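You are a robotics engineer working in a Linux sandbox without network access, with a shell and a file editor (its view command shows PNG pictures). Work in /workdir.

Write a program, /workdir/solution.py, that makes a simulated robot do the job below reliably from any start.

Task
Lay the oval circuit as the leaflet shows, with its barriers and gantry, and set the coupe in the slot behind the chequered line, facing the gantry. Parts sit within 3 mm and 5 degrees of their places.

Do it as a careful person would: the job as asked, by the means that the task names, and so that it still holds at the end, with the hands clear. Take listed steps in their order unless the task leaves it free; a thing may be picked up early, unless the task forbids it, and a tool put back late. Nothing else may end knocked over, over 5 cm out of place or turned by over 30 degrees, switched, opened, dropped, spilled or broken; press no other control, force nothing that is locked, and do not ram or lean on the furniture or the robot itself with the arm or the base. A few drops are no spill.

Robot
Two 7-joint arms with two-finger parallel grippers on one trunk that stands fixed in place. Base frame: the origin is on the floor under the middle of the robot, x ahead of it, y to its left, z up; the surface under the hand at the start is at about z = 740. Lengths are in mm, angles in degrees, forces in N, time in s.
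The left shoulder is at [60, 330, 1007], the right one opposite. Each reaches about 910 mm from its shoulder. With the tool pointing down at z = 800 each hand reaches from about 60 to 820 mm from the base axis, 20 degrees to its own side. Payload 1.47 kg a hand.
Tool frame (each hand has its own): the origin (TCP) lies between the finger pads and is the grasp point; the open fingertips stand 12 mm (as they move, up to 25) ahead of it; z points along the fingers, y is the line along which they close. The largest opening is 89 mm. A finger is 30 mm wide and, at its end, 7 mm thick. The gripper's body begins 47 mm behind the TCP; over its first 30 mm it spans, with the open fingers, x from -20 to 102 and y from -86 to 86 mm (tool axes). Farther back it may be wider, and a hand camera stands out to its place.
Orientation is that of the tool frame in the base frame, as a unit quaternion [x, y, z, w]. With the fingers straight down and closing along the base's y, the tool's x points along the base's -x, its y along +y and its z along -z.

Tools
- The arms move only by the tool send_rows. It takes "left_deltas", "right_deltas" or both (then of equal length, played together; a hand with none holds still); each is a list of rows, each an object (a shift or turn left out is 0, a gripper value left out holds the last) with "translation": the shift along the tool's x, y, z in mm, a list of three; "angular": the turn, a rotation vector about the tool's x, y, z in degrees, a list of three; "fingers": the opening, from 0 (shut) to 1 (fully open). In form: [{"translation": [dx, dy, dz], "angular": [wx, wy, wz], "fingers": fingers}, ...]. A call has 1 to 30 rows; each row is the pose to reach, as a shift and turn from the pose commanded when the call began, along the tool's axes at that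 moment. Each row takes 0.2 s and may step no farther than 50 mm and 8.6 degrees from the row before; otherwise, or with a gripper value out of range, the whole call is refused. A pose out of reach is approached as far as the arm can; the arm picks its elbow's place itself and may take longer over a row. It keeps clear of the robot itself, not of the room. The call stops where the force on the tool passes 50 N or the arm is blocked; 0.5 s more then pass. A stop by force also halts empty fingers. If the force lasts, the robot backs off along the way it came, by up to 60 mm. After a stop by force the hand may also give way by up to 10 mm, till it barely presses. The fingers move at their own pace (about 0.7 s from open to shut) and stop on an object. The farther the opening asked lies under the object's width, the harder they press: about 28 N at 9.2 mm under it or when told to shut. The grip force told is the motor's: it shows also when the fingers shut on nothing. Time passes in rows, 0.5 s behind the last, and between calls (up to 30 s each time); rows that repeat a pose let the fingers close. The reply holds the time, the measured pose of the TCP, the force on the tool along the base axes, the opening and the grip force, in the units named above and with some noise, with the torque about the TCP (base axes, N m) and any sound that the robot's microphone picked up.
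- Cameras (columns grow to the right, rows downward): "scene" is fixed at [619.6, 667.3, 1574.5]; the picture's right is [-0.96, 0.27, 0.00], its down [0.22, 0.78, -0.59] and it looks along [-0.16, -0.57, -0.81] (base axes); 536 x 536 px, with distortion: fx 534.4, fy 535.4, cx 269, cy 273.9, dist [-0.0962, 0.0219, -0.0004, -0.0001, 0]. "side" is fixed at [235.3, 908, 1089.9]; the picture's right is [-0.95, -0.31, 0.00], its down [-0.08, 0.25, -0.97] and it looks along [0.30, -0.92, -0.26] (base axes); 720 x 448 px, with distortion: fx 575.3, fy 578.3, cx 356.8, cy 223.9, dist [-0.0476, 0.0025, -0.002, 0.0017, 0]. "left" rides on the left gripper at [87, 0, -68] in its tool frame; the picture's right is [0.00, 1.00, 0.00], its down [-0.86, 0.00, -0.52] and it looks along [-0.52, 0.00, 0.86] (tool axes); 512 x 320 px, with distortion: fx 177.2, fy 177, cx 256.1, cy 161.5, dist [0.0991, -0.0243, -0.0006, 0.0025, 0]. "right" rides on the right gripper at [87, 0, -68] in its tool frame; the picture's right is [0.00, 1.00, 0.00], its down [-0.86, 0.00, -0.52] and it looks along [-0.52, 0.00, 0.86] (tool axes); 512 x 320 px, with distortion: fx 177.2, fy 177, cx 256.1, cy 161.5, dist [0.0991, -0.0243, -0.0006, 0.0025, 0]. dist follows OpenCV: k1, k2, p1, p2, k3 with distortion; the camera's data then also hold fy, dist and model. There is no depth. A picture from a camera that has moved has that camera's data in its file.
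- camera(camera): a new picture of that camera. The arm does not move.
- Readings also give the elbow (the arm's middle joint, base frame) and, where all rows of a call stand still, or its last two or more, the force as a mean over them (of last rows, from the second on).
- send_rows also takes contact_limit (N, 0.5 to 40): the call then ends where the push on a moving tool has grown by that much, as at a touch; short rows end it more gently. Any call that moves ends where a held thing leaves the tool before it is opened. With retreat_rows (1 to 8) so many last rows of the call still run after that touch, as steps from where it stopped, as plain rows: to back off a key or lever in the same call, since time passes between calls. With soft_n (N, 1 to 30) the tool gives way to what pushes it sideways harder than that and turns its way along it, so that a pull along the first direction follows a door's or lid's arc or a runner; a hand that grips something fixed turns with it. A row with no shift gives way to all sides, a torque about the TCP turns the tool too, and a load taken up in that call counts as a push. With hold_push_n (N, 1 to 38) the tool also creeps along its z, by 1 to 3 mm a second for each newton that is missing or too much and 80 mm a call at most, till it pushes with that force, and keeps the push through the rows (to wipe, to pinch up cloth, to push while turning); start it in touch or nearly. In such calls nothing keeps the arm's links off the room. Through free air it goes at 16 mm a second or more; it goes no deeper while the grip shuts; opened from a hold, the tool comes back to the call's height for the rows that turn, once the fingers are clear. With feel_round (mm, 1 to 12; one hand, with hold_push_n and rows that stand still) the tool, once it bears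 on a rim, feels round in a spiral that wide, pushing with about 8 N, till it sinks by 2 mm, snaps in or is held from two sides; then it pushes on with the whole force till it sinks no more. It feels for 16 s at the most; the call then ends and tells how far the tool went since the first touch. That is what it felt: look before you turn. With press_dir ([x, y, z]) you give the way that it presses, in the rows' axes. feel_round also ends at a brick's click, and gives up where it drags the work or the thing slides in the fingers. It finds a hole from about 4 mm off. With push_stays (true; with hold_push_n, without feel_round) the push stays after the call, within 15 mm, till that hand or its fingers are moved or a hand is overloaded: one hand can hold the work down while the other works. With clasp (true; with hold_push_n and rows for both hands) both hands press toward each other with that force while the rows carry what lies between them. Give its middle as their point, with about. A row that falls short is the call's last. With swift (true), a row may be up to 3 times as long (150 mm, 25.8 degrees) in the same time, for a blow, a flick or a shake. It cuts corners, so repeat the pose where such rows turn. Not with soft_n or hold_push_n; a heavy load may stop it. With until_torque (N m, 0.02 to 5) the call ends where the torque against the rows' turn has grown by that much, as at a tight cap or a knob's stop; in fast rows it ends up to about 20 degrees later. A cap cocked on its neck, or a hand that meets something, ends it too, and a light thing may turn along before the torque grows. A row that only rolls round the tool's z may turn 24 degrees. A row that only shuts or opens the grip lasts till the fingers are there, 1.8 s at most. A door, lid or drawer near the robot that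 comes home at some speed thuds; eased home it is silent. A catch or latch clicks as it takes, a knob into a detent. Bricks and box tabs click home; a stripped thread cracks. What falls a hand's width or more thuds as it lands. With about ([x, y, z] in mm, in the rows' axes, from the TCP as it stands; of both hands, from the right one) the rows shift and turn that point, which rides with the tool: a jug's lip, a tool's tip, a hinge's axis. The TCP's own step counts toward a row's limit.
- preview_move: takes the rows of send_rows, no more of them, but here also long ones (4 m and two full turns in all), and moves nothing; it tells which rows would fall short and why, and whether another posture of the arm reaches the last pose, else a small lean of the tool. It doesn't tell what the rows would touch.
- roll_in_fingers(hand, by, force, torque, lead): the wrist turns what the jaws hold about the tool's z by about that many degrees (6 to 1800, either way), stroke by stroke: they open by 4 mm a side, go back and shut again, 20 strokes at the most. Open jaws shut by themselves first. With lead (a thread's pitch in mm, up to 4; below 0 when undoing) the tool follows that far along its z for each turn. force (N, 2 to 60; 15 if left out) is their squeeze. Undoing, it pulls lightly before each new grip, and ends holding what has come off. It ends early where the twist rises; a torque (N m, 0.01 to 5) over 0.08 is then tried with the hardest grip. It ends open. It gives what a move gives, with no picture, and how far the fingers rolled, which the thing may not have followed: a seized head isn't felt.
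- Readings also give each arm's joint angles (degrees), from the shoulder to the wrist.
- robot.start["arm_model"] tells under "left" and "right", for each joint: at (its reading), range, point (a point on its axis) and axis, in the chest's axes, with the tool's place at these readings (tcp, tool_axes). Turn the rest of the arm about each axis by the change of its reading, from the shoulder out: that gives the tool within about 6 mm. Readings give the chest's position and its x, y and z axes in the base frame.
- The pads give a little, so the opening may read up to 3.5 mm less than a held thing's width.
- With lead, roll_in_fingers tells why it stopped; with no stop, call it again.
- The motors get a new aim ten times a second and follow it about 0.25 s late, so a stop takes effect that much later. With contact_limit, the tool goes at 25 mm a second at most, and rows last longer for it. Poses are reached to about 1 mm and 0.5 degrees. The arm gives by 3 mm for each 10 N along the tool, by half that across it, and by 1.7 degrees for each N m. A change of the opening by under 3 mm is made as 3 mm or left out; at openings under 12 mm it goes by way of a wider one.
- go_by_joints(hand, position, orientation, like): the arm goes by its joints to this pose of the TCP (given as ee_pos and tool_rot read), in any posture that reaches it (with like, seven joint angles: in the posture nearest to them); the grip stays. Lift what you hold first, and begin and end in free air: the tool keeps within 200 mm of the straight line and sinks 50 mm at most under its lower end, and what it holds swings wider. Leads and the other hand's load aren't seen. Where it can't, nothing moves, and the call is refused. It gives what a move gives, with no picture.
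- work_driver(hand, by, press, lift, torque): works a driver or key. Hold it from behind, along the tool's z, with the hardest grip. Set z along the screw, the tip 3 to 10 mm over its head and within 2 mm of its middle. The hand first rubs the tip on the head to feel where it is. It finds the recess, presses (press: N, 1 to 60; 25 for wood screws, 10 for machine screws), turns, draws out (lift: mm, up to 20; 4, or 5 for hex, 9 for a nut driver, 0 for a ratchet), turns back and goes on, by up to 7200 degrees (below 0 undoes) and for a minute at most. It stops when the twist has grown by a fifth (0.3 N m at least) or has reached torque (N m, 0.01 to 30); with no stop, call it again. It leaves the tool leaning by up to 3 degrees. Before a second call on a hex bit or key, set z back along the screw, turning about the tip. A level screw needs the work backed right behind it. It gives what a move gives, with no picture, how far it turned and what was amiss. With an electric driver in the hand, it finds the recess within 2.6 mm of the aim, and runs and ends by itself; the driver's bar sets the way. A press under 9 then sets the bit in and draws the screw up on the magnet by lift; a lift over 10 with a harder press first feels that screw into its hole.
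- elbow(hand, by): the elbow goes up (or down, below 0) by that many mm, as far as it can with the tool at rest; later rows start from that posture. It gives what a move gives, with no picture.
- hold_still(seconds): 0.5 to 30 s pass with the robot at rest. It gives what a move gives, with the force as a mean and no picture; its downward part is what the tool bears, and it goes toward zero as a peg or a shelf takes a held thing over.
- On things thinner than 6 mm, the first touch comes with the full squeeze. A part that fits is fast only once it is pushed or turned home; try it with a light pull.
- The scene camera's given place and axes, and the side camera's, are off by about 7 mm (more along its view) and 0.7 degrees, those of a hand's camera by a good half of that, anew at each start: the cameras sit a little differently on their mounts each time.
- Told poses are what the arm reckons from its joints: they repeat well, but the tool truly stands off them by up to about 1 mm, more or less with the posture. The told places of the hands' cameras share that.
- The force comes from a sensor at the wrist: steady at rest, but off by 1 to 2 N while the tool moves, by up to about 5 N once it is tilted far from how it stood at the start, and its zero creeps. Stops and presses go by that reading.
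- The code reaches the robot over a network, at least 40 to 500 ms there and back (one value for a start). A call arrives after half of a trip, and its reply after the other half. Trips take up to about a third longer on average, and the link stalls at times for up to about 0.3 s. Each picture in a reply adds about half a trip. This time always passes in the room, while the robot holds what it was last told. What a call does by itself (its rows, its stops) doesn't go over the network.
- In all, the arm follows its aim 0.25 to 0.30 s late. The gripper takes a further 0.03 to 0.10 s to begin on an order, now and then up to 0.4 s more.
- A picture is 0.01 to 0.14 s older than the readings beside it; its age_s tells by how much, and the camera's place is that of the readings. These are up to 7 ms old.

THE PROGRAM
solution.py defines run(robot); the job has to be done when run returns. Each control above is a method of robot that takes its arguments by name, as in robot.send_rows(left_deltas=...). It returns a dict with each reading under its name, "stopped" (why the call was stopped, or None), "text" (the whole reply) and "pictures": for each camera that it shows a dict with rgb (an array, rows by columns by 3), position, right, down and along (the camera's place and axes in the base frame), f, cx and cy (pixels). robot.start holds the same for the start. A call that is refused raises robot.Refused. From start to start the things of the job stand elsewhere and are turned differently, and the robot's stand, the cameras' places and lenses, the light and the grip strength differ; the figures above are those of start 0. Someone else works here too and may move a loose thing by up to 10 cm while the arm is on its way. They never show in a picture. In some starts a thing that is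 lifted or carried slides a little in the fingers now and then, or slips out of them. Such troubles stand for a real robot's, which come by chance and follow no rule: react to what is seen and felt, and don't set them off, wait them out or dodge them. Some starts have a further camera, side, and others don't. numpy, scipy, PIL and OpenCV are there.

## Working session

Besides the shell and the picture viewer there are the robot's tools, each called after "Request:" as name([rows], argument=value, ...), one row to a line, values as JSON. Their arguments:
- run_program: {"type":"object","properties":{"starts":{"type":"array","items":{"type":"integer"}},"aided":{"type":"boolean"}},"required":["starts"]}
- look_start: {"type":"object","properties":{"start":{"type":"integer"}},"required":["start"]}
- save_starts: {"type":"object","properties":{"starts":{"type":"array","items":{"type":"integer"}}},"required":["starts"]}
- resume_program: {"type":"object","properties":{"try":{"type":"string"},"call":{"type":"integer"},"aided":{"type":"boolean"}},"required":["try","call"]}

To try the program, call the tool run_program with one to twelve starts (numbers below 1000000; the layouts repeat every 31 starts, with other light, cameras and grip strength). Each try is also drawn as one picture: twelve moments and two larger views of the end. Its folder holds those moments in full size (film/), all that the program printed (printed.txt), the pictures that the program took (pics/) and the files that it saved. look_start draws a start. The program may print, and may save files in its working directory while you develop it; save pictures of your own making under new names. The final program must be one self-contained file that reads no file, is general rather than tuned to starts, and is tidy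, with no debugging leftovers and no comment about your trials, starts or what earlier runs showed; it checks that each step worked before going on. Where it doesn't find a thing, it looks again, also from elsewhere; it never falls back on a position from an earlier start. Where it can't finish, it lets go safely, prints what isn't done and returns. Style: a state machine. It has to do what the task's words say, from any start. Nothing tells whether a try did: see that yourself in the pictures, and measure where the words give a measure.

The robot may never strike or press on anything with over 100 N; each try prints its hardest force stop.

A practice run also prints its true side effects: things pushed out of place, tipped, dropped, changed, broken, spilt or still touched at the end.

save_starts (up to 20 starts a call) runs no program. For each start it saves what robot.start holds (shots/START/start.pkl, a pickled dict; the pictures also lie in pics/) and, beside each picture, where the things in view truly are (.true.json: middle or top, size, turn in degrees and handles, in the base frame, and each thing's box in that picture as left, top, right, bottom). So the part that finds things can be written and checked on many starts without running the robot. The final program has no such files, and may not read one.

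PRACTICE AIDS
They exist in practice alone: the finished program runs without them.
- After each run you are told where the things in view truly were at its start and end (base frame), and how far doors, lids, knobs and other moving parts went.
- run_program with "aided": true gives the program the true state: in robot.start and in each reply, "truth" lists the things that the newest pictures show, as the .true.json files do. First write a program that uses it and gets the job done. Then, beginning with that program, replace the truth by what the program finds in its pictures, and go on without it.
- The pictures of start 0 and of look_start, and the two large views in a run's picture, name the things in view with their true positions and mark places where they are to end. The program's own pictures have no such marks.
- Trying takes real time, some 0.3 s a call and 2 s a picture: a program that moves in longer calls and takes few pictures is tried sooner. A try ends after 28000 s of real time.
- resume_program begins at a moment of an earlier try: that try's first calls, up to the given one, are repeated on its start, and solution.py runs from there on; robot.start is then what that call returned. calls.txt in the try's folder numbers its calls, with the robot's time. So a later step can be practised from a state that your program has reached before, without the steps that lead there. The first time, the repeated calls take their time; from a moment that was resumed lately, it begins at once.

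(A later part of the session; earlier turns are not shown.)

Request:
run_program(starts=[0,4,7,10,17,23,24,26,29,30,13,14])

```text
start 0: the program ran to its end; ended at 65 s after 40 calls; force stops 0; side effects: none; picture: runs/008_start0/film.png
truly, at the start (base frame, mm): curved track piece middle [425.0, -291.0, 755.0], turned -90.0 degrees; crash barrier middle [681.0, -165.0, 754.0], turned -90.0 degrees; curved track piece middle [390.0, 299.0, 755.0], turned 94.0 degrees; crash barrier middle [680.0, 215.0, 754.0], turned -90.0 degrees; curved track piece middle [521.0, -291.0, 755.0], turned -90.0 degrees; crash barrier middle [695.0, -318.0, 753.0], turned 170.0 degrees; curved track piece middle [521.0, 339.0, 755.0], turned -90.0 degrees; crash barrier middle [680.0, 360.0, 754.0], turned -90.0 degrees; short track piece middle [453.0, 152.0, 751.0], turned 112.0 degrees; short track piece middle [427.0, -110.0, 751.0], turned -50.0 degrees; start gantry middle [615.0, 390.0, 774.0], turned 0.0 degrees; racing coupe middle [615.0, -341.0, 759.0], turned -90.0 degrees; circuit work board middle [540.0, 25.0, 745.0], turned -90.0 degrees; terminal track middle [632.0, 25.0, 758.0], turned -90.0 degrees
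truly, at the end (base frame, mm): curved track piece middle [425.0, -291.0, 755.0], turned -90.0 degrees; crash barrier middle [681.0, -165.0, 754.0], turned -90.0 degrees; curved track piece middle [390.0, 299.0, 755.0], turned 94.0 degrees; crash barrier middle [680.0, 215.0, 754.0], turned -90.0 degrees; curved track piece middle [521.0, -291.0, 755.0], turned -90.0 degrees; crash barrier middle [695.0, -318.0, 753.0], turned 170.0 degrees; curved track piece middle [521.0, 339.0, 755.0], turned -90.0 degrees; crash barrier middle [680.0, 360.0, 754.0], turned -90.0 degrees; short track piece middle [453.0, 152.0, 751.0], turned 112.0 degrees; short track piece middle [427.0, -110.0, 751.0], turned -50.0 degrees; start gantry middle [615.0, 390.0, 774.0], turned 0.0 degrees; racing coupe middle [615.0, -341.0, 759.0], turned -90.0 degrees; circuit work board middle [540.0, 25.0, 745.0], turned -90.0 degrees; terminal track middle [632.0, 25.0, 758.0], turned -90.0 degrees; circuit leaflet middle [828.0, -40.0, 873.0], turned -88.0 degrees
True
left True [  15.4   -3.9   -1.6  136.5   -0.1   47.5 -166. ] doubt 0.1256976901674615 [-9.34 -2.02  9.81 -0.1  -0.29  0.22]
left True [  12.5   20.1   -2.4  105.6    1.    54.3 -170.3] doubt 0.1711310884133396 [-9.44 -2.53  9.63 -0.23 -0.32  0.22]
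left True [ -0.4   8.   -2.8 122.3   0.5  49.5  86.7] doubt 0.1904967229034372 [ 0.31  5.   13.82 -0.14 -0.3   0.24]
left True [ 22.8  15.    0.  112.8  -0.1  52.1 113.1] doubt 0.12304315302925686 [  0.06 -38.28 -11.91  -0.22  -0.23   0.24]
right True [  19.8   -2.4   -1.5  134.8   -0.1   47.6 -161.6] doubt 0.1544414489353672 [-7.2  -1.21  9.21  0.03  0.27  0.24]
right True [  13.4   21.4    0.3  103.6   -0.2   55.1 -166. ] doubt 0.191952295328185 [-6.77 -1.67  8.96 -0.06  0.24  0.24]
right True [  6.6   8.   -6.  122.3   1.3  49.7  89.6] doubt 0.24902591208525662 [ 0.31 -8.25  4.97  0.08  0.37  0.3 ]
right True [ 26.5  17.7  -0.5 109.    0.3  53.5 116. ] doubt 0.1555441164354582 [ 0.14 34.28 30.75 -0.05  0.4   0.33]
[539.52  23.21 746.  ] 0.30823743610494436 [array([-2.83, -4.04,  8.44, -0.17, -0.12, -0.03]), array([-0.62, -1.04,  9.41,  0.  ,  0.46,  0.01])]
[ 0.68 -0.25 -0.32 -0.06  0.01  0.01]
[ 0.03  0.25 -0.13  0.06  0.04  0.01]
[ 0.03 -3.29 -1.92 -0.02  0.02 -0.01]
[-0.66 39.89 23.97  0.06 -0.05 -0.01]
[ 0.75 -0.01  0.1  -0.03  0.04  0.04]
[-0.44  0.45  0.33  0.06  0.06  0.04]
[ 0.44  1.48  0.95 -0.08 -0.07 -0.02]
[ -0.72 -41.04 -24.86   0.05  -0.1   -0.05]
z 85 err [0.12 0.15 0.4 ] [ 0.04  0.11 -0.13]
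z 85 err [-0.28  0.45  0.1 ] [-0.11  0.04  0.34]
z 85 err [ 0.62 -0.16  0.1 ] [-0.11  0.04 -0.02]
z 78 err [-0.48  0.05 -0.7 ] [-0.11  0.04 -0.13]
z 78 err [-0.78 -0.35  0.7 ] [ 0.27 -0.24 -0.13]
z 78 err [ 0.72  0.14 -1.1 ] [-0.26 -0.02  0.34]
z 70 err [ 0.02 -0.15  1.  ] [-0.11  0.04 -0.02]
z 70 err [-0.18  0.15 -0.3 ] [ 0.27 -0.24 -0.02]
z 70 err [ 0.12  0.35 -0.2 ] [-0.11  0.04 -0.13]
z 85 err [ 0.74 -0.44  1.2 ] [0.   0.   0.23]
z 85 err [-0.56 -0.03 -0.8 ] [-0.    0.   -0.28]
z 85 err [ 0.64 -0.34 -0.5 ] [-0.    0.   -0.28]
z 78 err [-0.36  0.26  0.4 ] [0.   0.   0.23]
z 78 err [-0.16  0.26  0.7 ] [0.   0.   0.23]
z 78 err [ 0.74  0.16 -0.3 ] [-0.    0.   -0.28]
z 70 err [-0.66 -0.43 -0.5 ] [0.   0.   0.23]
z 70 err [0.34 0.56 0.3 ] [-0.    0.   -0.28]
z 70 err [ 0.24 -0.64  0.1 ] [0.   0.   0.23]

start 4: the program ran to its end; ended at 56 s after 40 calls; force stops 0; side effects: none; picture: runs/008_start4/film.png
truly, at the start (base frame, mm): curved track piece middle [475.0, -291.0, 755.0], turned -90.0 degrees; crash barrier middle [731.0, -165.0, 754.0], turned -90.0 degrees; curved track piece middle [475.0, 339.0, 755.0], turned -90.0 degrees; crash barrier middle [727.0, 180.0, 754.0], turned -94.0 degrees; curved track piece middle [564.0, -220.0, 755.0], turned 92.0 degrees; crash barrier middle [731.0, -310.0, 754.0], turned -90.0 degrees; curved track piece middle [571.0, 339.0, 755.0], turned -90.0 degrees; crash barrier middle [731.0, 360.0, 754.0], turned -90.0 degrees; short track piece middle [505.0, 177.0, 751.0], turned 140.0 degrees; short track piece middle [482.0, -13.0, 751.0], turned 52.0 degrees; start gantry middle [671.0, 408.0, 774.0], turned 103.0 degrees; racing coupe middle [665.0, -341.0, 759.0], turned -90.0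 degrees; circuit work board middle [590.0, 25.0, 745.0], turned -90.0 degrees; terminal track middle [682.0, 25.0, 758.0], turned -90.0 degrees
truly, at the end (base frame, mm): curved track piece middle [475.0, -291.0, 755.0], turned -90.0 degrees; crash barrier middle [731.0, -165.0, 754.0], turned -90.0 degrees; curved track piece middle [475.0, 339.0, 755.0], turned -90.0 degrees; crash barrier middle [727.0, 180.0, 754.0], turned -94.0 degrees; curved track piece middle [564.0, -220.0, 755.0], turned 92.0 degrees; crash barrier middle [731.0, -310.0, 754.0], turned -90.0 degrees; curved track piece middle [571.0, 339.0, 755.0], turned -90.0 degrees; crash barrier middle [731.0, 360.0, 754.0], turned -90.0 degrees; short track piece middle [505.0, 177.0, 751.0], turned 140.0 degrees; short track piece middle [482.0, -13.0, 751.0], turned 52.0 degrees; start gantry middle [671.0, 408.0, 774.0], turned 103.0 degrees; racing coupe middle [665.0, -341.0, 759.0], turned -90.0 degrees; circuit work board middle [590.0, 25.0, 745.0], turned -90.0 degrees; terminal track middle [682.0, 25.0, 758.0], turned -90.0 degrees; circuit leaflet middle [908.0, -2.0, 873.0], turned -97.0 degrees
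True
left True [  12.3   -0.3   -1.1  132.4   -0.1   48.  -168.8] doubt 0.18043880807675913 [  6.99 -23.18  -6.98  -0.15  -0.26   0.25]
left True [   9.6   24.2   -1.4   99.3    0.6   56.8 -172. ] doubt 0.14855037368169907 [  7.31 -23.23  -7.21  -0.15  -0.31   0.24]
left True [ -1.9  12.4  -2.9 116.4   0.9  51.1  84.8] doubt 0.23886729907986626 [-24.9   -6.95   2.26  -0.08  -0.36   0.21]
left True [ 20.9  18.   -0.3 108.4   0.   53.5 110.7] doubt 0.14404231065130668 [-24.88 -50.35 -23.82  -0.22  -0.38   0.2 ]
right True [  17.7    2.4    1.2  129.2    0.1   48.3 -161.1] doubt 0.17168961609911593 [  8.37 -17.97 -11.66  -0.29   0.4   -0.06]
right True [  14.1   26.2    0.4   96.3   -0.1   57.6 -165.5] doubt 0.13995424423614797 [  8.16 -18.11 -11.97  -0.34   0.4   -0.04]
right True [  4.9  12.3  -2.5 116.5   0.5  51.2  92.2] doubt 0.24829399347820372 [27.04  9.46  4.37 -0.22  0.25 -0.13]
right True [ 27.   22.7  -0.3 101.5  -0.2  55.9 116.9] doubt 0.2797834072036368 [26.36 43.17 24.87 -0.51  0.38 -0.09]
[589.79  23.33 746.  ] 0.26908436345046705 [array([-1.39, -2.46,  5.13, -0.14, -0.18, -0.01]), array([-0.26,  4.51,  1.88, -0.32,  0.48, -0.3 ])]
[ 0.65 -0.07 -0.4   0.   -0.06 -0.02]
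[-0.3  -0.03 -0.12  0.01 -0.01 -0.02]
[ 0.26 -2.61 -1.51 -0.06  0.04  0.01]
[-0.55 40.74 24.77  0.08  0.06  0.03]
[ 0.42  0.   -0.04 -0.03 -0.06 -0.01]
[-0.02  0.12  0.29  0.02 -0.06 -0.03]
[-0.07  2.11  1.74 -0.11  0.09  0.06]
[ -0.31 -31.37 -19.05   0.18  -0.04   0.02]
z 85 err [-0.69  0.65  0.6 ] [-0.11 -0.04 -0.12]
z 85 err [-0.29 -0.76 -0.8 ] [-0.04  0.11 -0.12]
z 85 err [ 0.61 -0.16  0.1 ] [ 0.6  -0.25  0.35]
z 78 err [-0.39  0.14 -0.5 ] [-0.04  0.11 -0.12]
z 78 err [-0.29  0.14  0.6 ] [-0.04  0.11 -0.12]
z 78 err [ 0.41  0.84 -0.6 ] [-0.04  0.11 -0.12]
z 70 err [-0.19 -0.76  0.1 ] [-0.04  0.11  0.35]
z 70 err [0.41 0.44 0.2 ] [ 0.07 -0.47 -0.12]
z 70 err [-0.59  0.05  0.1 ] [-0.04  0.11 -0.12]
z 85 err [0.79 0.34 0.5 ] [-0.08 -0.08  0.19]
z 85 err [-0.61 -0.25 -1.2 ] [ 0.08  0.41 -0.38]
z 85 err [ 0.19  0.04 -0.4 ] [-0.08 -0.08  0.19]
z 78 err [0.19 0.74 1.  ] [0.   0.   0.11]
z 78 err [-0.51 -0.25 -0.3 ] [ 0.   -0.16 -0.38]
z 78 err [-0.51 -0.15 -0.2 ] [ 0.   -0.16  0.19]
z 70 err [ 0.09  0.14 -0.2 ] [ 0.   -0.16  0.19]
z 70 err [ 0.59 -0.46 -0.1 ] [ 0.08  0.41 -0.38]
z 70 err [ 0.49  0.34 -0.1 ] [-0.08 -0.08  0.11]

start 7: the program ran to its end; ended at 73 s after 40 calls; force stops 0; side effects: none; picture: runs/008_start7/film.png
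truly, at the start (base frame, mm): curved track piece middle [445.0, -356.0, 755.0], turned -115.0 degrees; crash barrier middle [667.0, -72.0, 754.0], turned -59.0 degrees; curved track piece middle [417.0, 440.0, 755.0], turned 88.0 degrees; crash barrier middle [680.0, 265.0, 754.0], turned -90.0 degrees; curved track piece middle [481.0, -26.0, 755.0], turned 106.0 degrees; crash barrier middle [681.0, -260.0, 754.0], turned -90.0 degrees; curved track piece middle [482.0, 182.0, 755.0], turned 117.0 degrees; crash barrier middle [689.0, 465.0, 754.0], turned -158.0 degrees; short track piece middle [545.0, 402.0, 751.0], turned -159.0 degrees; short track piece middle [585.0, -174.0, 751.0], turned -178.0 degrees; start gantry middle [615.0, 440.0, 774.0], turned 0.0 degrees; racing coupe middle [615.0, -291.0, 759.0], turned -90.0 degrees; circuit work board middle [540.0, 75.0, 745.0], turned -90.0 degrees; terminal track middle [632.0, 75.0, 758.0], turned -90.0 degrees
truly, at the end (base frame, mm): curved track piece middle [445.0, -356.0, 755.0], turned -115.0 degrees; crash barrier middle [667.0, -72.0, 754.0], turned -59.0 degrees; curved track piece middle [417.0, 440.0, 755.0], turned 88.0 degrees; crash barrier middle [680.0, 265.0, 754.0], turned -90.0 degrees; curved track piece middle [481.0, -26.0, 755.0], turned 106.0 degrees; crash barrier middle [681.0, -260.0, 754.0], turned -90.0 degrees; curved track piece middle [482.0, 182.0, 755.0], turned 117.0 degrees; crash barrier middle [689.0, 465.0, 754.0], turned -158.0 degrees; short track piece middle [545.0, 402.0, 751.0], turned -159.0 degrees; short track piece middle [585.0, -174.0, 751.0], turned -178.0 degrees; start gantry middle [615.0, 440.0, 774.0], turned 0.0 degrees; racing coupe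 middle [615.0, -291.0, 759.0], turned -90.0 degrees; circuit work board middle [540.0, 75.0, 745.0], turned -90.0 degrees; terminal track middle [632.0, 75.0, 758.0], turned -90.0 degrees; circuit leaflet middle [840.0, 116.0, 873.0], turned -98.0 degrees
True
left True [   9.7   -5.3   -1.6  138.2   -0.4   47.2 -171.9] doubt 0.25167079037555656 [-15.68   3.25  -4.85  -0.24  -0.21   0.24]
left True [   7.8   19.    -1.9  107.1    0.6   53.8 -174.7] doubt 0.2600071848305752 [-15.58   3.15  -5.09  -0.3   -0.22   0.25]
left True [ -5.8   8.8  -2.4 121.3   0.6  49.8  81.5] doubt 0.40930838440013495 [ 1.52 16.11  2.85 -0.21 -0.3   0.15]
left True [ 18.2  12.5   0.5 116.3  -0.1  51.2 108.7] doubt 0.4541966840087576 [  1.97 -42.92 -33.05  -0.24  -0.39   0.08]
right True [  24.3    0.4   -0.8  131.6   -0.2   48.  -156.2] doubt 0.2102589359331044 [-16.79   0.11   4.94  -0.09  -0.16  -0.27]
right True [  19.5   23.6   -1.9  100.3    0.8   56.4 -162.5] doubt 0.24221267000070745 [-16.72   0.83   4.99   0.08  -0.25  -0.29]
right True [ 11.3   8.4  -5.7 121.7   1.1  49.7  94.9] doubt 0.4475259209094504 [ -0.22 -14.69  -4.58   0.01  -0.4   -0.38]
right True [ 30.4  21.1  -0.3 104.   -0.2  55.  120.2] doubt 0.2673348944637642 [-0.79 36.39 26.13 -0.03 -0.37 -0.4 ]
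[539.7   73.67 746.  ] 0.28072814647618183 [array([-0.8 ,  1.44, -6.1 , -0.24, -0.13, -0.06]), array([-1.7 ,  0.84,  5.14, -0.01, -0.15, -0.55])]
[ 0.53 -0.24 -0.33  0.   -0.06 -0.05]
[-0.25 -0.13 -0.08  0.06 -0.05 -0.07]
[ 0.48 -1.71 -1.07 -0.03  0.03  0.03]
[-0.77 57.17 35.09 -0.    0.11  0.1 ]
[ 0.71  0.44  0.1   0.08 -0.13 -0.05]
[-0.04 -0.27  0.05 -0.08 -0.04 -0.02]
[-0.09  2.53  1.89 -0.02  0.11  0.06]
[ -0.48 -48.56 -28.83   0.02   0.08   0.08]
z 85 err [0.2  0.03 0.9 ] [-0.08  0.08  0.36]
z 85 err [ 0.   -0.27 -0.4 ] [-0.    0.16 -0.12]
z 85 err [ 0.   -0.27 -0.3 ] [-0.    0.16 -0.12]
z 78 err [0.41 0.23 0.4 ] [-0.08 -0.57 -0.12]
z 78 err [-0.2  -0.07  0.3 ] [-0.    0.16  0.44]
z 78 err [-0.4   0.03  0.4 ] [-0.    0.16 -0.21]
z 70 err [ 0.11  0.33 -0.5 ] [-0.    0.   -0.12]
z 70 err [ 0.01  0.33 -0.2 ] [-0.    0.16 -0.12]
z 70 err [ 0.3  -0.17 -0.4 ] [ 0.24 -0.4   0.36]
z 85 err [ 0.05 -0.24  1.4 ] [-0.04  0.11 -0.15]
z 85 err [-0.15 -0.04 -1.1 ] [-0.15  0.06 -0.15]
z 85 err [ 0.55 -0.44  0.2 ] [ 0.34 -0.23  0.1 ]
z 78 err [-0.54  0.66 -0.4 ] [-0.11 -0.04  0.25]
z 78 err [0.65 0.06 0.8 ] [-0.11 -0.04  0.25]
z 78 err [-0.25 -0.84 -0.3 ] [-0.11 -0.04 -0.41]
z 70 err [-0.45  0.16  0.3 ] [ 0.34 -0.23  0.15]
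z 70 err [0.85 0.45 0.  ] [-0.03  0.36  0.1 ]
z 70 err [-0.65  0.16  0.3 ] [-0.11 -0.04 -0.36]

start 10: the program ran to its end; ended at 54 s after 40 calls; force stops 0; side effects: none; picture: runs/008_start10/film.png
truly, at the start (base frame, mm): curved track piece middle [558.0, 29.0, 755.0], turned 171.0 degrees; crash barrier middle [781.0, -65.0, 754.0], turned -90.0 degrees; curved track piece middle [573.0, 302.0, 755.0], turned -175.0 degrees; crash barrier middle [781.0, 315.0, 754.0], turned -90.0 degrees; curved track piece middle [675.0, -136.0, 755.0], turned 3.0 degrees; crash barrier middle [770.0, -242.0, 754.0], turned 100.0 degrees; curved track piece middle [502.0, 497.0, 755.0], turned -59.0 degrees; crash barrier middle [781.0, 460.0, 754.0], turned -90.0 degrees; short track piece middle [637.0, 171.0, 751.0], turned 103.0 degrees; short track piece middle [539.0, -296.0, 751.0], turned 93.0 degrees; start gantry middle [715.0, 490.0, 774.0], turned 0.0 degrees; racing coupe middle [697.0, -289.0, 757.0], turned -106.0 degrees; circuit work board middle [640.0, 125.0, 745.0], turned -90.0 degrees
truly, at the end (base frame, mm): curved track piece middle [568.0, -56.0, 755.0], turned 174.0 degrees; crash barrier middle [781.0, -65.0, 754.0], turned -90.0 degrees; curved track piece middle [573.0, 302.0, 755.0], turned -175.0 degrees; crash barrier middle [781.0, 315.0, 754.0], turned -90.0 degrees; curved track piece middle [675.0, -136.0, 755.0], turned 3.0 degrees; crash barrier middle [770.0, -242.0, 754.0], turned 100.0 degrees; curved track piece middle [502.0, 497.0, 755.0], turned -59.0 degrees; crash barrier middle [781.0, 460.0, 754.0], turned -90.0 degrees; short track piece middle [637.0, 171.0, 751.0], turned 103.0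 degrees; short track piece middle [539.0, -296.0, 751.0], turned 93.0 degrees; start gantry middle [715.0, 490.0, 774.0], turned 0.0 degrees; racing coupe middle [697.0, -289.0, 757.0], turned -106.0 degrees; terminal track middle [732.0, 125.0, 758.0], turned -90.0 degrees; circuit work board middle [640.0, 125.0, 745.0], turned -90.0 degrees; circuit leaflet middle [934.0, 55.0, 873.0], turned -89.0 degrees
True
left True [ 19.5  12.3 -21.6 117.5   5.5  51.4 174.8] doubt 0.13501691142352915 [-4.56  2.74 15.22  0.39 -0.1  -0.02]
left True [  6.6  38.6 -10.7  77.3   7.3  65.1 175. ] doubt inf [-16.08  -1.4   -0.54   0.12  -0.07  -0.05]
left True [-14.1  28.6   1.1  92.7  -0.4  58.9  77. ] doubt 0.16013836312677823 [-4.65  3.51 14.81  0.52  0.01  0.06]
left True [ 9.  27.2  0.4 94.9 -0.2 58.  99.4] doubt 0.15109588372390373 [ -4.51 -39.36 -10.36   0.38  -0.11   0.  ]
right True [  24.4   20.9    1.4  104.4   -0.7   54.7 -154. ] doubt 0.1358661467740666 [ 0.05 -1.21  4.16 -0.18 -0.17 -0.17]
right True [  19.7   49.4    1.6   58.2   -1.3   72.4 -159. ] doubt 0.15824252248580814 [-0.15 -0.98  4.57 -0.09 -0.14 -0.16]
right True [ 12.   27.6  -1.   94.3   0.4  58.  100.8] doubt 0.21356317276065334 [ 1.49 -1.86  3.43 -0.35 -0.23 -0.23]
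right True [ 30.   46.9   1.4  62.8  -1.3  70.4 121.3] doubt 0.1593064429420536 [ 0.85 40.37 29.49 -0.29 -0.29 -0.36]
[639.82 123.82 746.  ] 0.2725971634395505 [array([-5.77,  1.89, 14.02,  0.41,  0.07, -0.21]), array([-0.92,  0.13,  5.12, -0.22, -0.06, -0.44])]
[ 0.21 -0.28 -0.85  0.02  0.03  0.04]
[11.09  3.91 14.89  0.29 -0.    0.08]
[ 0.55 -2.24 -1.13 -0.11 -0.08 -0.03]
[-0.64 40.8  23.75  0.03  0.04  0.02]
[ 0.5   0.2   0.26 -0.04 -0.04 -0.04]
[ 0.03 -0.04 -0.15 -0.12 -0.07 -0.05]
[-0.07  2.57  2.05  0.13  0.03  0.02]
[ -0.41 -39.54 -24.21   0.07   0.09   0.15]
z 85 err [-0.32 -0.11  0.1 ] [0.08 0.08 0.11]
z 85 err [-0.32 -0.11 -0.1 ] [-0.24 -0.41 -0.38]
z 85 err [ 0.78  0.29 -0.2 ] [0.08 0.08 0.19]
z 78 err [-0.12 -0.01 -0.6 ] [0.16 0.   0.19]
z 78 err [ 0.18 -0.01  0.9 ] [-0.    0.16 -0.38]
z 78 err [-0.12  0.19 -0.7 ] [0.16 0.   0.11]
z 70 err [-0.32 -0.01  0.3 ] [-0.08  0.08  0.11]
z 70 err [-0.32 -0.21  0.3 ] [-0.24  0.08  0.19]
z 70 err [ 0.58  0.39 -0.4 ] [ 0.24 -0.08 -0.38]
z 85 err [-0.28  0.23 -0.9 ] [ 0.16 -0.16 -0.21]
z 85 err [ 0.51 -0.78  0.7 ] [ 0.08 -0.08 -0.21]
z 85 err [0.02 0.22 0.8 ] [0.16 0.   0.19]
z 78 err [-0.08  0.32 -0.1 ] [-0.41  0.08  0.27]
z 78 err [ 0.02  0.32 -0.4 ] [ 0.16  0.   -0.21]
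z 78 err [-0.08  0.32 -0.2 ] [ 0.16  0.   -0.21]
z 70 err [ 0.21 -0.98  0.5 ] [-0.41  0.08  0.27]
z 70 err [-0.28  0.43  0.1 ] [0.16 0.   0.19]
z 70 err [-0.28  0.33 -0.1 ] [ 0.08 -0.08 -0.21]

start 17: the program ran to its end; ended at 68 s after 40 calls; force stops 0; side effects: none; picture: runs/008_start17/film.png
truly, at the start (base frame, mm): curved track piece middle [495.0, -80.0, 755.0], turned 101.0 degrees; crash barrier middle [794.0, -127.0, 754.0], turned -162.0 degrees; curved track piece middle [491.0, 426.0, 755.0], turned -78.0 degrees; crash barrier middle [780.0, 315.0, 754.0], turned -90.0 degrees; curved track piece middle [558.0, -308.0, 755.0], turned -128.0 degrees; crash barrier middle [778.0, -272.0, 754.0], turned 83.0 degrees; curved track piece middle [621.0, 439.0, 755.0], turned -90.0 degrees; crash barrier middle [773.0, 474.0, 754.0], turned -64.0 degrees; short track piece middle [709.0, 266.0, 751.0], turned 23.0 degrees; short track piece middle [694.0, -27.0, 751.0], turned 123.0 degrees; start gantry middle [715.0, 490.0, 774.0], turned 0.0 degrees; racing coupe middle [715.0, -241.0, 759.0], turned -90.0 degrees; circuit work board middle [640.0, 125.0, 745.0], turned -90.0 degrees; terminal track middle [732.0, 125.0, 758.0], turned -90.0 degrees
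truly, at the end (base frame, mm): curved track piece middle [495.0, -80.0, 755.0], turned 101.0 degrees; crash barrier middle [794.0, -127.0, 754.0], turned -162.0 degrees; curved track piece middle [491.0, 426.0, 755.0], turned -78.0 degrees; crash barrier middle [780.0, 315.0, 754.0], turned -90.0 degrees; curved track piece middle [558.0, -308.0, 755.0], turned -128.0 degrees; crash barrier middle [778.0, -272.0, 754.0], turned 83.0 degrees; curved track piece middle [621.0, 439.0, 755.0], turned -90.0 degrees; crash barrier middle [773.0, 474.0, 754.0], turned -64.0 degrees; short track piece middle [709.0, 266.0, 751.0], turned 23.0 degrees; short track piece middle [694.0, -27.0, 751.0], turned 123.0 degrees; start gantry middle [715.0, 490.0, 774.0], turned 0.0 degrees; racing coupe middle [715.0, -241.0, 759.0], turned -90.0 degrees; circuit work board middle [640.0, 125.0, 745.0], turned -90.0 degrees; terminal track middle [732.0, 125.0, 758.0], turned -90.0 degrees; circuit leaflet middle [937.0, 151.0, 873.0], turned -87.0 degrees
True
left True [ 13.9  12.9 -16.8 116.4   4.6  51.2 174.6] doubt 0.16786317031070824 [ 7.23  7.72  4.2  -0.05 -0.22 -0.15]
left True [  3.8  39.7  -8.   75.1   5.6  65.7 175.4] doubt 0.21003365481450764 [ 7.33  8.32  4.14  0.09 -0.25 -0.17]
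left True [-14.9  29.9   1.4  90.5  -0.6  59.4  76.6] doubt 0.2953541907555881 [ 6.33 -4.22 -3.77  0.1  -0.15 -0.13]
left True [ 8.7 27.8 -0.5 93.9  0.3 58.1 98.3] doubt 0.1587413359492179 [  5.95 -46.6  -29.53   0.11  -0.12  -0.15]
right True [  24.6   22.4    1.8  101.9   -0.9   55.7 -153.2] doubt 0.14163188766522428 [12.8   4.85  0.21  0.19  0.24 -0.45]
right True [  20.1   52.7    2.    52.5   -1.7   74.8 -158.2] doubt 0.1712987528475129 [12.9   5.86  0.43  0.4   0.25 -0.43]
right True [ 13.6  29.1  -2.1  91.9   1.2  58.8 101.1] doubt 0.22613998661858184 [-1.2   7.78  1.92  0.25  0.19 -0.53]
right True [ 31.1  49.7   0.2  57.9  -0.3  72.3 121.2] doubt 0.1882375686574728 [-1.29 49.86 27.46  0.12  0.2  -0.48]
[639.15 123.88 746.  ] 0.34218392063254144 [array([-2.48,  1.35, -0.05,  0.06, -0.01, -0.43]), array([ 2.88,  1.14, -2.  ,  0.23,  0.38, -0.74])]
[ 0.86  0.18 -0.26  0.11  0.03  0.02]
[-0.08 -0.4  -0.22 -0.03  0.06  0.03]
[ 0.17 -2.62 -1.21 -0.04 -0.03 -0.01]
[-0.88 39.8  24.47 -0.05 -0.06  0.02]
[ 0.66  0.7   0.43  0.04 -0.03  0.01]
[-0.28 -0.32  0.21 -0.18 -0.05 -0.02]
[ 0.19  1.58  1.05 -0.02  0.02  0.08]
[ -0.66 -40.57 -24.4    0.11   0.01   0.03]
z 85 err [-0.01  0.34  0.  ] [ 0.   -0.16  0.02]
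z 85 err [-0.61  0.64 -0.7 ] [-0.    0.16  0.02]
z 85 err [ 0.18 -0.46  0.3 ] [-0.    0.16  0.02]
z 78 err [-0.12 -0.76  0.5 ] [-0.    0.16  0.02]
z 78 err [-0.31  0.64 -0.2 ] [-0.    0.16  0.02]
z 78 err [ 0.49  0.04 -0.2 ] [ 0.08 -0.57  0.02]
z 70 err [-0.21  0.34  0.2 ] [-0.    0.16  0.02]
z 70 err [-0.41  0.14 -0.2 ] [-0.    0.16  0.02]
z 70 err [ 0.38 -1.06  0.1 ] [-0.    0.16  0.02]
z 85 err [ 0.09 -1.44 -0.8 ] [ 0.08  0.08 -0.06]
z 85 err [0.3  0.26 0.3 ] [-0.16 -0.32 -0.06]
z 85 err [-0.71 -0.53  0.1 ] [0.08 0.08 0.42]
z 78 err [ 0.2  -0.14  0.2 ] [ 0.08  0.08 -0.06]
z 78 err [-0.11 -0.24  0.  ] [ 0.08  0.08 -0.06]
z 78 err [-0.3   0.07 -0.1 ] [-0.16 -0.32 -0.14]
z 70 err [-0.    0.36  0.2 ] [ 0.08  0.08 -0.06]
z 70 err [-0.1   0.36  0.1 ] [ 0.08  0.08 -0.06]
z 70 err [ 0.79 -0.44  0.2 ] [ 0.08  0.08 -0.06]

start 23: the program ran to its end; ended at 55 s after 40 calls; force stops 0; side effects: none; picture: runs/008_start23/film.png
truly, at the start (base frame, mm): curved track piece middle [504.0, -464.0, 755.0], turned 82.0 degrees; crash barrier middle [781.0, -265.0, 754.0], turned -90.0 degrees; curved track piece middle [525.0, 239.0, 755.0], turned -90.0 degrees; crash barrier middle [762.0, 182.0, 754.0], turned 102.0 degrees; curved track piece middle [529.0, -179.0, 755.0], turned 78.0 degrees; crash barrier middle [781.0, -410.0, 754.0], turned -90.0 degrees; curved track piece middle [621.0, 239.0, 755.0], turned -90.0 degrees; crash barrier middle [783.0, 314.0, 754.0], turned 36.0 degrees; short track piece middle [586.0, 59.0, 751.0], turned 149.0 degrees; short track piece middle [688.0, -341.0, 751.0], turned -103.0 degrees; start gantry middle [715.0, 290.0, 774.0], turned 0.0 degrees; racing coupe middle [715.0, -441.0, 759.0],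 turned -90.0 degrees; circuit work board middle [640.0, -75.0, 745.0], turned -90.0 degrees; terminal track middle [732.0, -75.0, 758.0], turned -90.0 degrees
truly, at the end (base frame, mm): curved track piece middle [504.0, -464.0, 755.0], turned 82.0 degrees; crash barrier middle [781.0, -265.0, 754.0], turned -90.0 degrees; curved track piece middle [525.0, 239.0, 755.0], turned -90.0 degrees; crash barrier middle [762.0, 182.0, 754.0], turned 102.0 degrees; curved track piece middle [529.0, -179.0, 755.0], turned 78.0 degrees; crash barrier middle [781.0, -410.0, 754.0], turned -90.0 degrees; curved track piece middle [621.0, 239.0, 755.0], turned -90.0 degrees; crash barrier middle [783.0, 314.0, 754.0], turned 36.0 degrees; short track piece middle [586.0, 59.0, 751.0], turned 149.0 degrees; short track piece middle [688.0, -341.0, 751.0], turned -103.0 degrees; start gantry middle [715.0, 290.0, 774.0], turned 0.0 degrees; racing coupe middle [715.0, -441.0, 759.0], turned -90.0 degrees; circuit work board middle [640.0, -75.0, 745.0], turned -90.0 degrees; terminal track middle [732.0, -75.0, 758.0], turned -90.0 degrees; circuit leaflet middle [954.0, -73.0, 873.0], turned -84.0 degrees
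True
left True [  21.7   17.3   -0.4  109.5    0.2   53.5 -158.8] doubt 0.20798476097954877 [-11.09  -5.97  -4.64   0.06   0.19  -0.28]
left True [  16.9   44.4    0.1   66.8    0.    68.8 -163. ] doubt 0.20122669381118502 [-10.45  -7.29  -3.71   0.06   0.24  -0.31]
left True [ 7.7 25.8 -1.1 97.   0.5 57.2 96.2] doubt 0.2824863949955134 [-8.28  0.46 -0.59  0.21  0.12 -0.34]
left True [ 26.   40.1   2.1  74.2  -1.5  65.7 118.1] doubt 0.16141101106251088 [ -9.11 -42.37 -26.16   0.17   0.25  -0.32]
right True [   4.9   11.2   -0.9  118.     0.2   51.1 -176. ] doubt 0.15253702721688792 [-4.23 -0.92  0.95 -0.24  0.13  0.28]
right True [   0.3   37.6    4.1   78.2   -2.8   64.4 -175.5] doubt 0.2110937163130822 [-3.93 -0.34  0.47 -0.26  0.14  0.31]
right True [-8.7 26.2 -0.1 96.4  0.  57.2 81.3] doubt 0.28923352809427927 [ 4.99 -1.07  0.22 -0.28  0.02  0.24]
right True [ 14.3  28.   -0.6  93.6   0.2  58.2 103.6] doubt 0.17439984688467608 [ 4.41 41.66 26.07 -0.51  0.15  0.14]
[639.9  -75.81 746.  ] 0.3133710332212134 [array([-7.16, -4.75, -3.34,  0.12,  0.35, -0.56]), array([-0.63,  3.49,  3.29, -0.31,  0.26, -0.02])]
[ 1.2  -0.73  0.13  0.06  0.   -0.01]
[-0.22  0.58 -0.82  0.06 -0.05  0.02]
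[ 0.09 -2.09 -0.85 -0.09  0.06  0.05]
[-0.69 40.82 24.57 -0.05 -0.06  0.02]
[ 0.81  0.46 -0.02 -0.07 -0.03 -0.04]
[-0.24 -0.13  0.45 -0.04 -0.04 -0.07]
[ 0.11  1.42  1.16 -0.03  0.08  0.  ]
[ -0.6  -41.08 -25.06   0.21  -0.05   0.11]
z 85 err [ 0.05  0.08 -1.  ] [ 0.   -0.16 -0.09]
z 85 err [0.15 0.08 0.5 ] [-0.24  0.4   0.48]
z 85 err [-0.05  0.08  0.1 ] [ 0.   -0.16 -0.09]
z 78 err [ 0.35 -0.22  0.3 ] [ 0.4   0.08 -0.09]
z 78 err [ 0.55  0.38 -0.1 ] [-0.08 -0.08 -0.09]
z 78 err [-1.35 -0.31 -0.2 ] [-0.08 -0.08 -0.09]
z 70 err [ 0.65 -0.32  0.3 ] [-0.08 -0.08 -0.09]
z 70 err [-0.95  0.68  0.5 ] [-0.    0.16  0.15]
z 70 err [ 0.54 -0.42 -1.  ] [-0.    0.16  0.15]
z 85 err [ 0.4  -0.07  0.1 ] [-0.11 -0.04 -0.08]
z 85 err [ 0.1  -0.26 -0.1 ] [-0.11 -0.04 -0.08]
z 85 err [-0.6   0.04  0.1 ] [ 0.34 -0.23  0.29]
z 78 err [-0.1   0.34 -0.3 ] [ 0.14  0.56 -0.23]
z 78 err [-0.1  -0.46  0.2 ] [-0.17 -0.19  0.03]
z 78 err [-0.   -0.46  0.1 ] [-0.17 -0.19  0.03]
z 70 err [ 0.91  0.73 -0.3 ] [0.12 0.3  0.03]
z 70 err [-1.1  -0.46 -0.6 ] [-0.21 -0.09  0.14]
z 70 err [0.6  0.33 0.9 ] [0.47 0.07 0.03]

start 24: the program ran to its end; ended at 60 s after 40 calls; force stops 0; side effects: none; picture: runs/008_start24/film.png
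truly, at the start (base frame, mm): curved track piece middle [569.0, -283.0, 755.0], turned 49.0 degrees; crash barrier middle [782.0, -138.0, 754.0], turned -87.0 degrees; curved track piece middle [554.0, 487.0, 755.0], turned 117.0 degrees; crash barrier middle [780.0, 265.0, 754.0], turned -90.0 degrees; curved track piece middle [545.0, -25.0, 755.0], turned -111.0 degrees; crash barrier middle [781.0, -260.0, 754.0], turned -90.0 degrees; curved track piece middle [589.0, 145.0, 755.0], turned -2.0 degrees; crash barrier middle [778.0, 421.0, 754.0], turned -79.0 degrees; short track piece middle [694.0, 238.0, 751.0], turned -159.0 degrees; short track piece middle [715.0, -180.0, 751.0], turned -90.0 degrees; start gantry middle [704.0, 401.0, 774.0], turned 101.0 degrees; racing coupe middle [715.0, -291.0, 759.0], turned -90.0 degrees; circuit work board middle [640.0, 75.0, 745.0], turned -90.0 degrees; terminal track middle [732.0, 75.0, 758.0], turned -90.0 degrees
truly, at the end (base frame, mm): curved track piece middle [569.0, -283.0, 755.0], turned 49.0 degrees; crash barrier middle [782.0, -138.0, 754.0], turned -87.0 degrees; curved track piece middle [554.0, 487.0, 755.0], turned 117.0 degrees; crash barrier middle [780.0, 265.0, 754.0], turned -90.0 degrees; curved track piece middle [545.0, -25.0, 755.0], turned -111.0 degrees; crash barrier middle [781.0, -260.0, 754.0], turned -90.0 degrees; curved track piece middle [589.0, 145.0, 755.0], turned -2.0 degrees; crash barrier middle [778.0, 421.0, 754.0], turned -79.0 degrees; short track piece middle [694.0, 238.0, 751.0], turned -159.0 degrees; short track piece middle [715.0, -180.0, 751.0], turned -90.0 degrees; start gantry middle [704.0, 401.0, 774.0], turned 101.0 degrees; racing coupe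 middle [715.0, -291.0, 759.0], turned -90.0 degrees; circuit work board middle [640.0, 75.0, 745.0], turned -90.0 degrees; terminal track middle [732.0, 75.0, 758.0], turned -90.0 degrees; circuit leaflet middle [955.0, 129.0, 873.0], turned -84.0 degrees
True
left True [   3.9   11.     0.5  118.3    0.    50.6 -175.5] doubt 0.15330484078198853 [ 3.48 -1.8   0.41 -0.03 -0.09  0.13]
left True [   0.7   37.5    3.8   78.5   -2.5   64.1 -175.2] doubt 0.21880710240106213 [ 3.06 -1.99  0.48 -0.05 -0.13  0.17]
left True [-8.8 26.2  0.2 96.3 -0.1 57.4 81.3] doubt 0.2901344105432063 [ 0.65 -0.15  1.43 -0.17 -0.25  0.11]
left True [ 14.2  28.4  -0.1  93.    0.   58.6 103.9] doubt 0.17053549325287365 [ -0.04 -42.66 -24.4   -0.16  -0.19   0.14]
right True [  19.1   17.     2.2  110.    -0.8   53.1 -158.3] doubt 0.17166992533564107 [ 0.51 -2.94  3.97 -0.4  -0.16 -0.08]
right True [  15.3   44.2    2.2   67.2   -1.6   68.7 -162.5] doubt 0.193094240609275 [ 0.52 -2.68  4.   -0.3  -0.18 -0.09]
right True [ 7.9 25.7 -1.5 97.2  0.7 57.  96. ] doubt 0.2905186438660634 [ 2.29  1.47  6.33 -0.31 -0.1  -0.04]
right True [ 26.1  40.    1.7  74.5  -1.5  65.7 117.8] doubt 0.18639155275362002 [ 2.19 43.44 32.45 -0.51 -0.1  -0.05]
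[639.02  74.03 746.  ] 0.3622770318147028 [array([ 0.46, -0.97,  0.88, -0.1 ,  0.02, -0.16]), array([-2.37,  0.71,  6.17, -0.37,  0.05, -0.36])]
[ 0.52 -0.15 -0.12 -0.07 -0.07  0.01]
[ 0.05  0.04 -0.19 -0.05 -0.04 -0.03]
[-0.02 -2.94 -1.84  0.08  0.09  0.04]
[-0.58 39.49 24.11  0.06  0.02  0.  ]
[0.65 0.34 0.2  0.03 0.02 0.03]
[-0.25  0.07  0.17 -0.06  0.04  0.03]
[ 0.5   1.39  1.13 -0.05 -0.03 -0.01]
[ -0.87 -40.35 -25.35   0.15  -0.04   0.  ]
z 85 err [ 0.57 -0.37  0.6 ] [-0.02 -0.26 -0.03]
z 85 err [-0.42  0.44 -0.1 ] [-0.02 -0.26 -0.03]
z 85 err [-0.22  0.23 -0.4 ] [ 0.06  0.15 -0.03]
z 78 err [ 0.37 -0.47  0.6 ] [ 0.06  0.15 -0.03]
z 78 err [-1.03 -0.06 -1.  ] [-0.06 -0.15 -0.03]
z 78 err [0.88 0.63 0.8 ] [-0.04  0.11 -0.03]
z 70 err [ 0.47 -0.47  0.4 ] [-0.04  0.11 -0.03]
z 70 err [-0.62  0.44 -1.  ] [ 0.03 -0.36 -0.03]
z 70 err [ 0.07 -0.67  0.  ] [ 0.02  0.26 -0.03]
z 85 err [ 0.35  0.58 -0.3 ] [ 0.11 -0.04 -0.08]
z 85 err [-0.45 -0.52  0.3 ] [ 0.11 -0.04 -0.08]
z 85 err [0.35 0.38 0.6 ] [-0.36  0.02  0.39]
z 78 err [-0.35 -0.52  0.2 ] [ 0.11 -0.04 -0.08]
z 78 err [ 0.45  0.18 -0.2 ] [ 0.11 -0.04 -0.08]
z 78 err [ 0.55  0.07 -0.5 ] [ 0.11 -0.04 -0.08]
z 70 err [-0.85  0.38  0.7 ] [-0.36  0.02 -0.08]
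z 70 err [ 0.05 -0.52  0.3 ] [ 0.11 -0.04  0.03]
z 70 err [ 0.45 -0.12 -0.5 ] [ 0.11 -0.04  0.03]

start 26: the program ran to its end; ended at 50 s after 40 calls; force stops 0; side effects: none; picture: runs/008_start26/film.png
truly, at the start (base frame, mm): curved track piece middle [445.0, 6.0, 755.0], turned 78.0 degrees; crash barrier middle [731.0, -65.0, 754.0], turned -90.0 degrees; curved track piece middle [485.0, 244.0, 755.0], turned -2.0 degrees; crash barrier middle [731.0, 315.0, 754.0], turned -90.0 degrees; curved track piece middle [511.0, -303.0, 755.0], turned 95.0 degrees; crash barrier middle [731.0, -210.0, 754.0], turned -90.0 degrees; curved track piece middle [505.0, 395.0, 755.0], turned 57.0 degrees; crash barrier middle [731.0, 460.0, 754.0], turned -90.0 degrees; short track piece middle [660.0, 296.0, 751.0], turned -73.0 degrees; short track piece middle [553.0, 55.0, 751.0], turned 93.0 degrees; start gantry middle [675.0, 411.0, 774.0], turned -177.0 degrees; racing coupe middle [651.0, -222.0, 759.0], turned 88.0 degrees; circuit work board middle [590.0, 125.0, 745.0], turned -90.0 degrees; terminal track middle [682.0, 125.0, 758.0], turned -90.0 degrees; circuit leaflet middle [906.0, 91.0, 873.0], turned -98.0 degrees
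truly, at the end (base frame, mm): curved track piece middle [445.0, 6.0, 755.0], turned 78.0 degrees; crash barrier middle [731.0, -65.0, 754.0], turned -90.0 degrees; curved track piece middle [485.0, 244.0, 755.0], turned -2.0 degrees; crash barrier middle [731.0, 315.0, 754.0], turned -90.0 degrees; curved track piece middle [511.0, -303.0, 755.0], turned 95.0 degrees; crash barrier middle [731.0, -210.0, 754.0], turned -90.0 degrees; curved track piece middle [505.0, 395.0, 755.0], turned 57.0 degrees; crash barrier middle [731.0, 460.0, 754.0], turned -90.0 degrees; short track piece middle [660.0, 296.0, 751.0], turned -73.0 degrees; short track piece middle [553.0, 55.0, 751.0], turned 93.0 degrees; start gantry middle [675.0, 411.0, 774.0], turned -177.0 degrees; racing coupe middle [651.0, -222.0, 759.0], turned 88.0 degrees; circuit work board middle [590.0, 125.0, 745.0], turned -90.0 degrees; terminal track middle [682.0, 125.0, 758.0], turned -90.0 degrees; circuit leaflet middle [906.0, 91.0, 873.0], turned -98.0 degrees
True
left True [ 38.1   4.8 -40.1 127.7   3.8  48.7 175.5] doubt 0.19030891159972713 [ 6.9   2.02 -3.02 -0.17  0.31 -0.22]
left True [  7.1  28.9 -10.1  92.8   5.6  58.9 175.3] doubt 0.22722465305387562 [ 7.05  1.97 -3.47 -0.21  0.31 -0.24]
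left True [-13.7  20.5  -1.  104.9   0.7  54.7  75. ] doubt 0.24082596751792346 [ 9.55 -3.67 -7.38  0.09  0.33 -0.27]
left True [ 10.5  18.8  -0.8 107.4   0.5  53.7  99.5] doubt 0.19724695934035888 [  9.55 -46.29 -33.18   0.08   0.36  -0.21]
right True [  26.2   14.5    2.   113.3   -0.5   52.5 -151.6] doubt 0.14256680247410727 [ 9.17  2.8   0.42  0.14 -0.12  0.16]
right True [  21.1   38.7    1.6   76.4   -1.1   65.  -157.2] doubt 0.1399527648888203 [ 8.95  2.87  0.45  0.05 -0.12  0.23]
right True [ 13.7  19.7  -1.3 106.1   0.5  54.2 102.2] doubt 0.24773399338770538 [ 1.96  0.84 -0.59 -0.04 -0.28  0.07]
right True [ 33.   37.8   0.2  77.9  -0.3  64.4 123.3] doubt 0.17847791675810087 [ 1.36 42.84 24.85 -0.19 -0.16  0.1 ]
[589.67 123.53 746.  ] 0.29108172205916183 [array([ 2.8 , -3.13, -6.5 , -0.05,  0.46, -0.47]), array([ 4.76, -0.3 , -1.27, -0.01, -0.02, -0.11])]
[ 0.73 -0.05 -0.4   0.12  0.    0.  ]
[-0.14 -0.    0.04  0.16  0.    0.02]
[ 0.31 -2.82 -1.17 -0.14 -0.02  0.05]
[-1.17 39.85 24.57 -0.12 -0.05 -0.01]
[ 0.39  0.15  0.24 -0.15 -0.05 -0.01]
[-0.1   0.07  0.22 -0.06 -0.04 -0.09]
[0.14 2.27 1.37 0.03 0.11 0.07]
[ -0.58 -39.65 -24.21   0.18  -0.01   0.04]
z 85 err [ 0.3   0.45 -0.4 ] [-0.04 -0.11 -0.3 ]
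z 85 err [ 0.09 -0.65  0.6 ] [0.45 0.19 0.21]
z 85 err [ 0.1   0.15 -1.  ] [-0.04 -0.11  0.21]
z 78 err [-0.6   0.25  0.2 ] [-0.04 -0.11 -0.3 ]
z 78 err [ 0.6  -0.25 -0.3 ] [-0.17  0.19 -0.04]
z 78 err [-0.6  -0.35  0.6 ] [-0.21  0.09 -0.04]
z 70 err [0.6  0.85 0.  ] [ 0.12 -0.3  -0.04]
z 70 err [-0.21 -0.55 -0.1 ] [-0.06  0.15 -0.04]
z 70 err [-0.21 -0.55 -0.1 ] [-0.21  0.09 -0.04]
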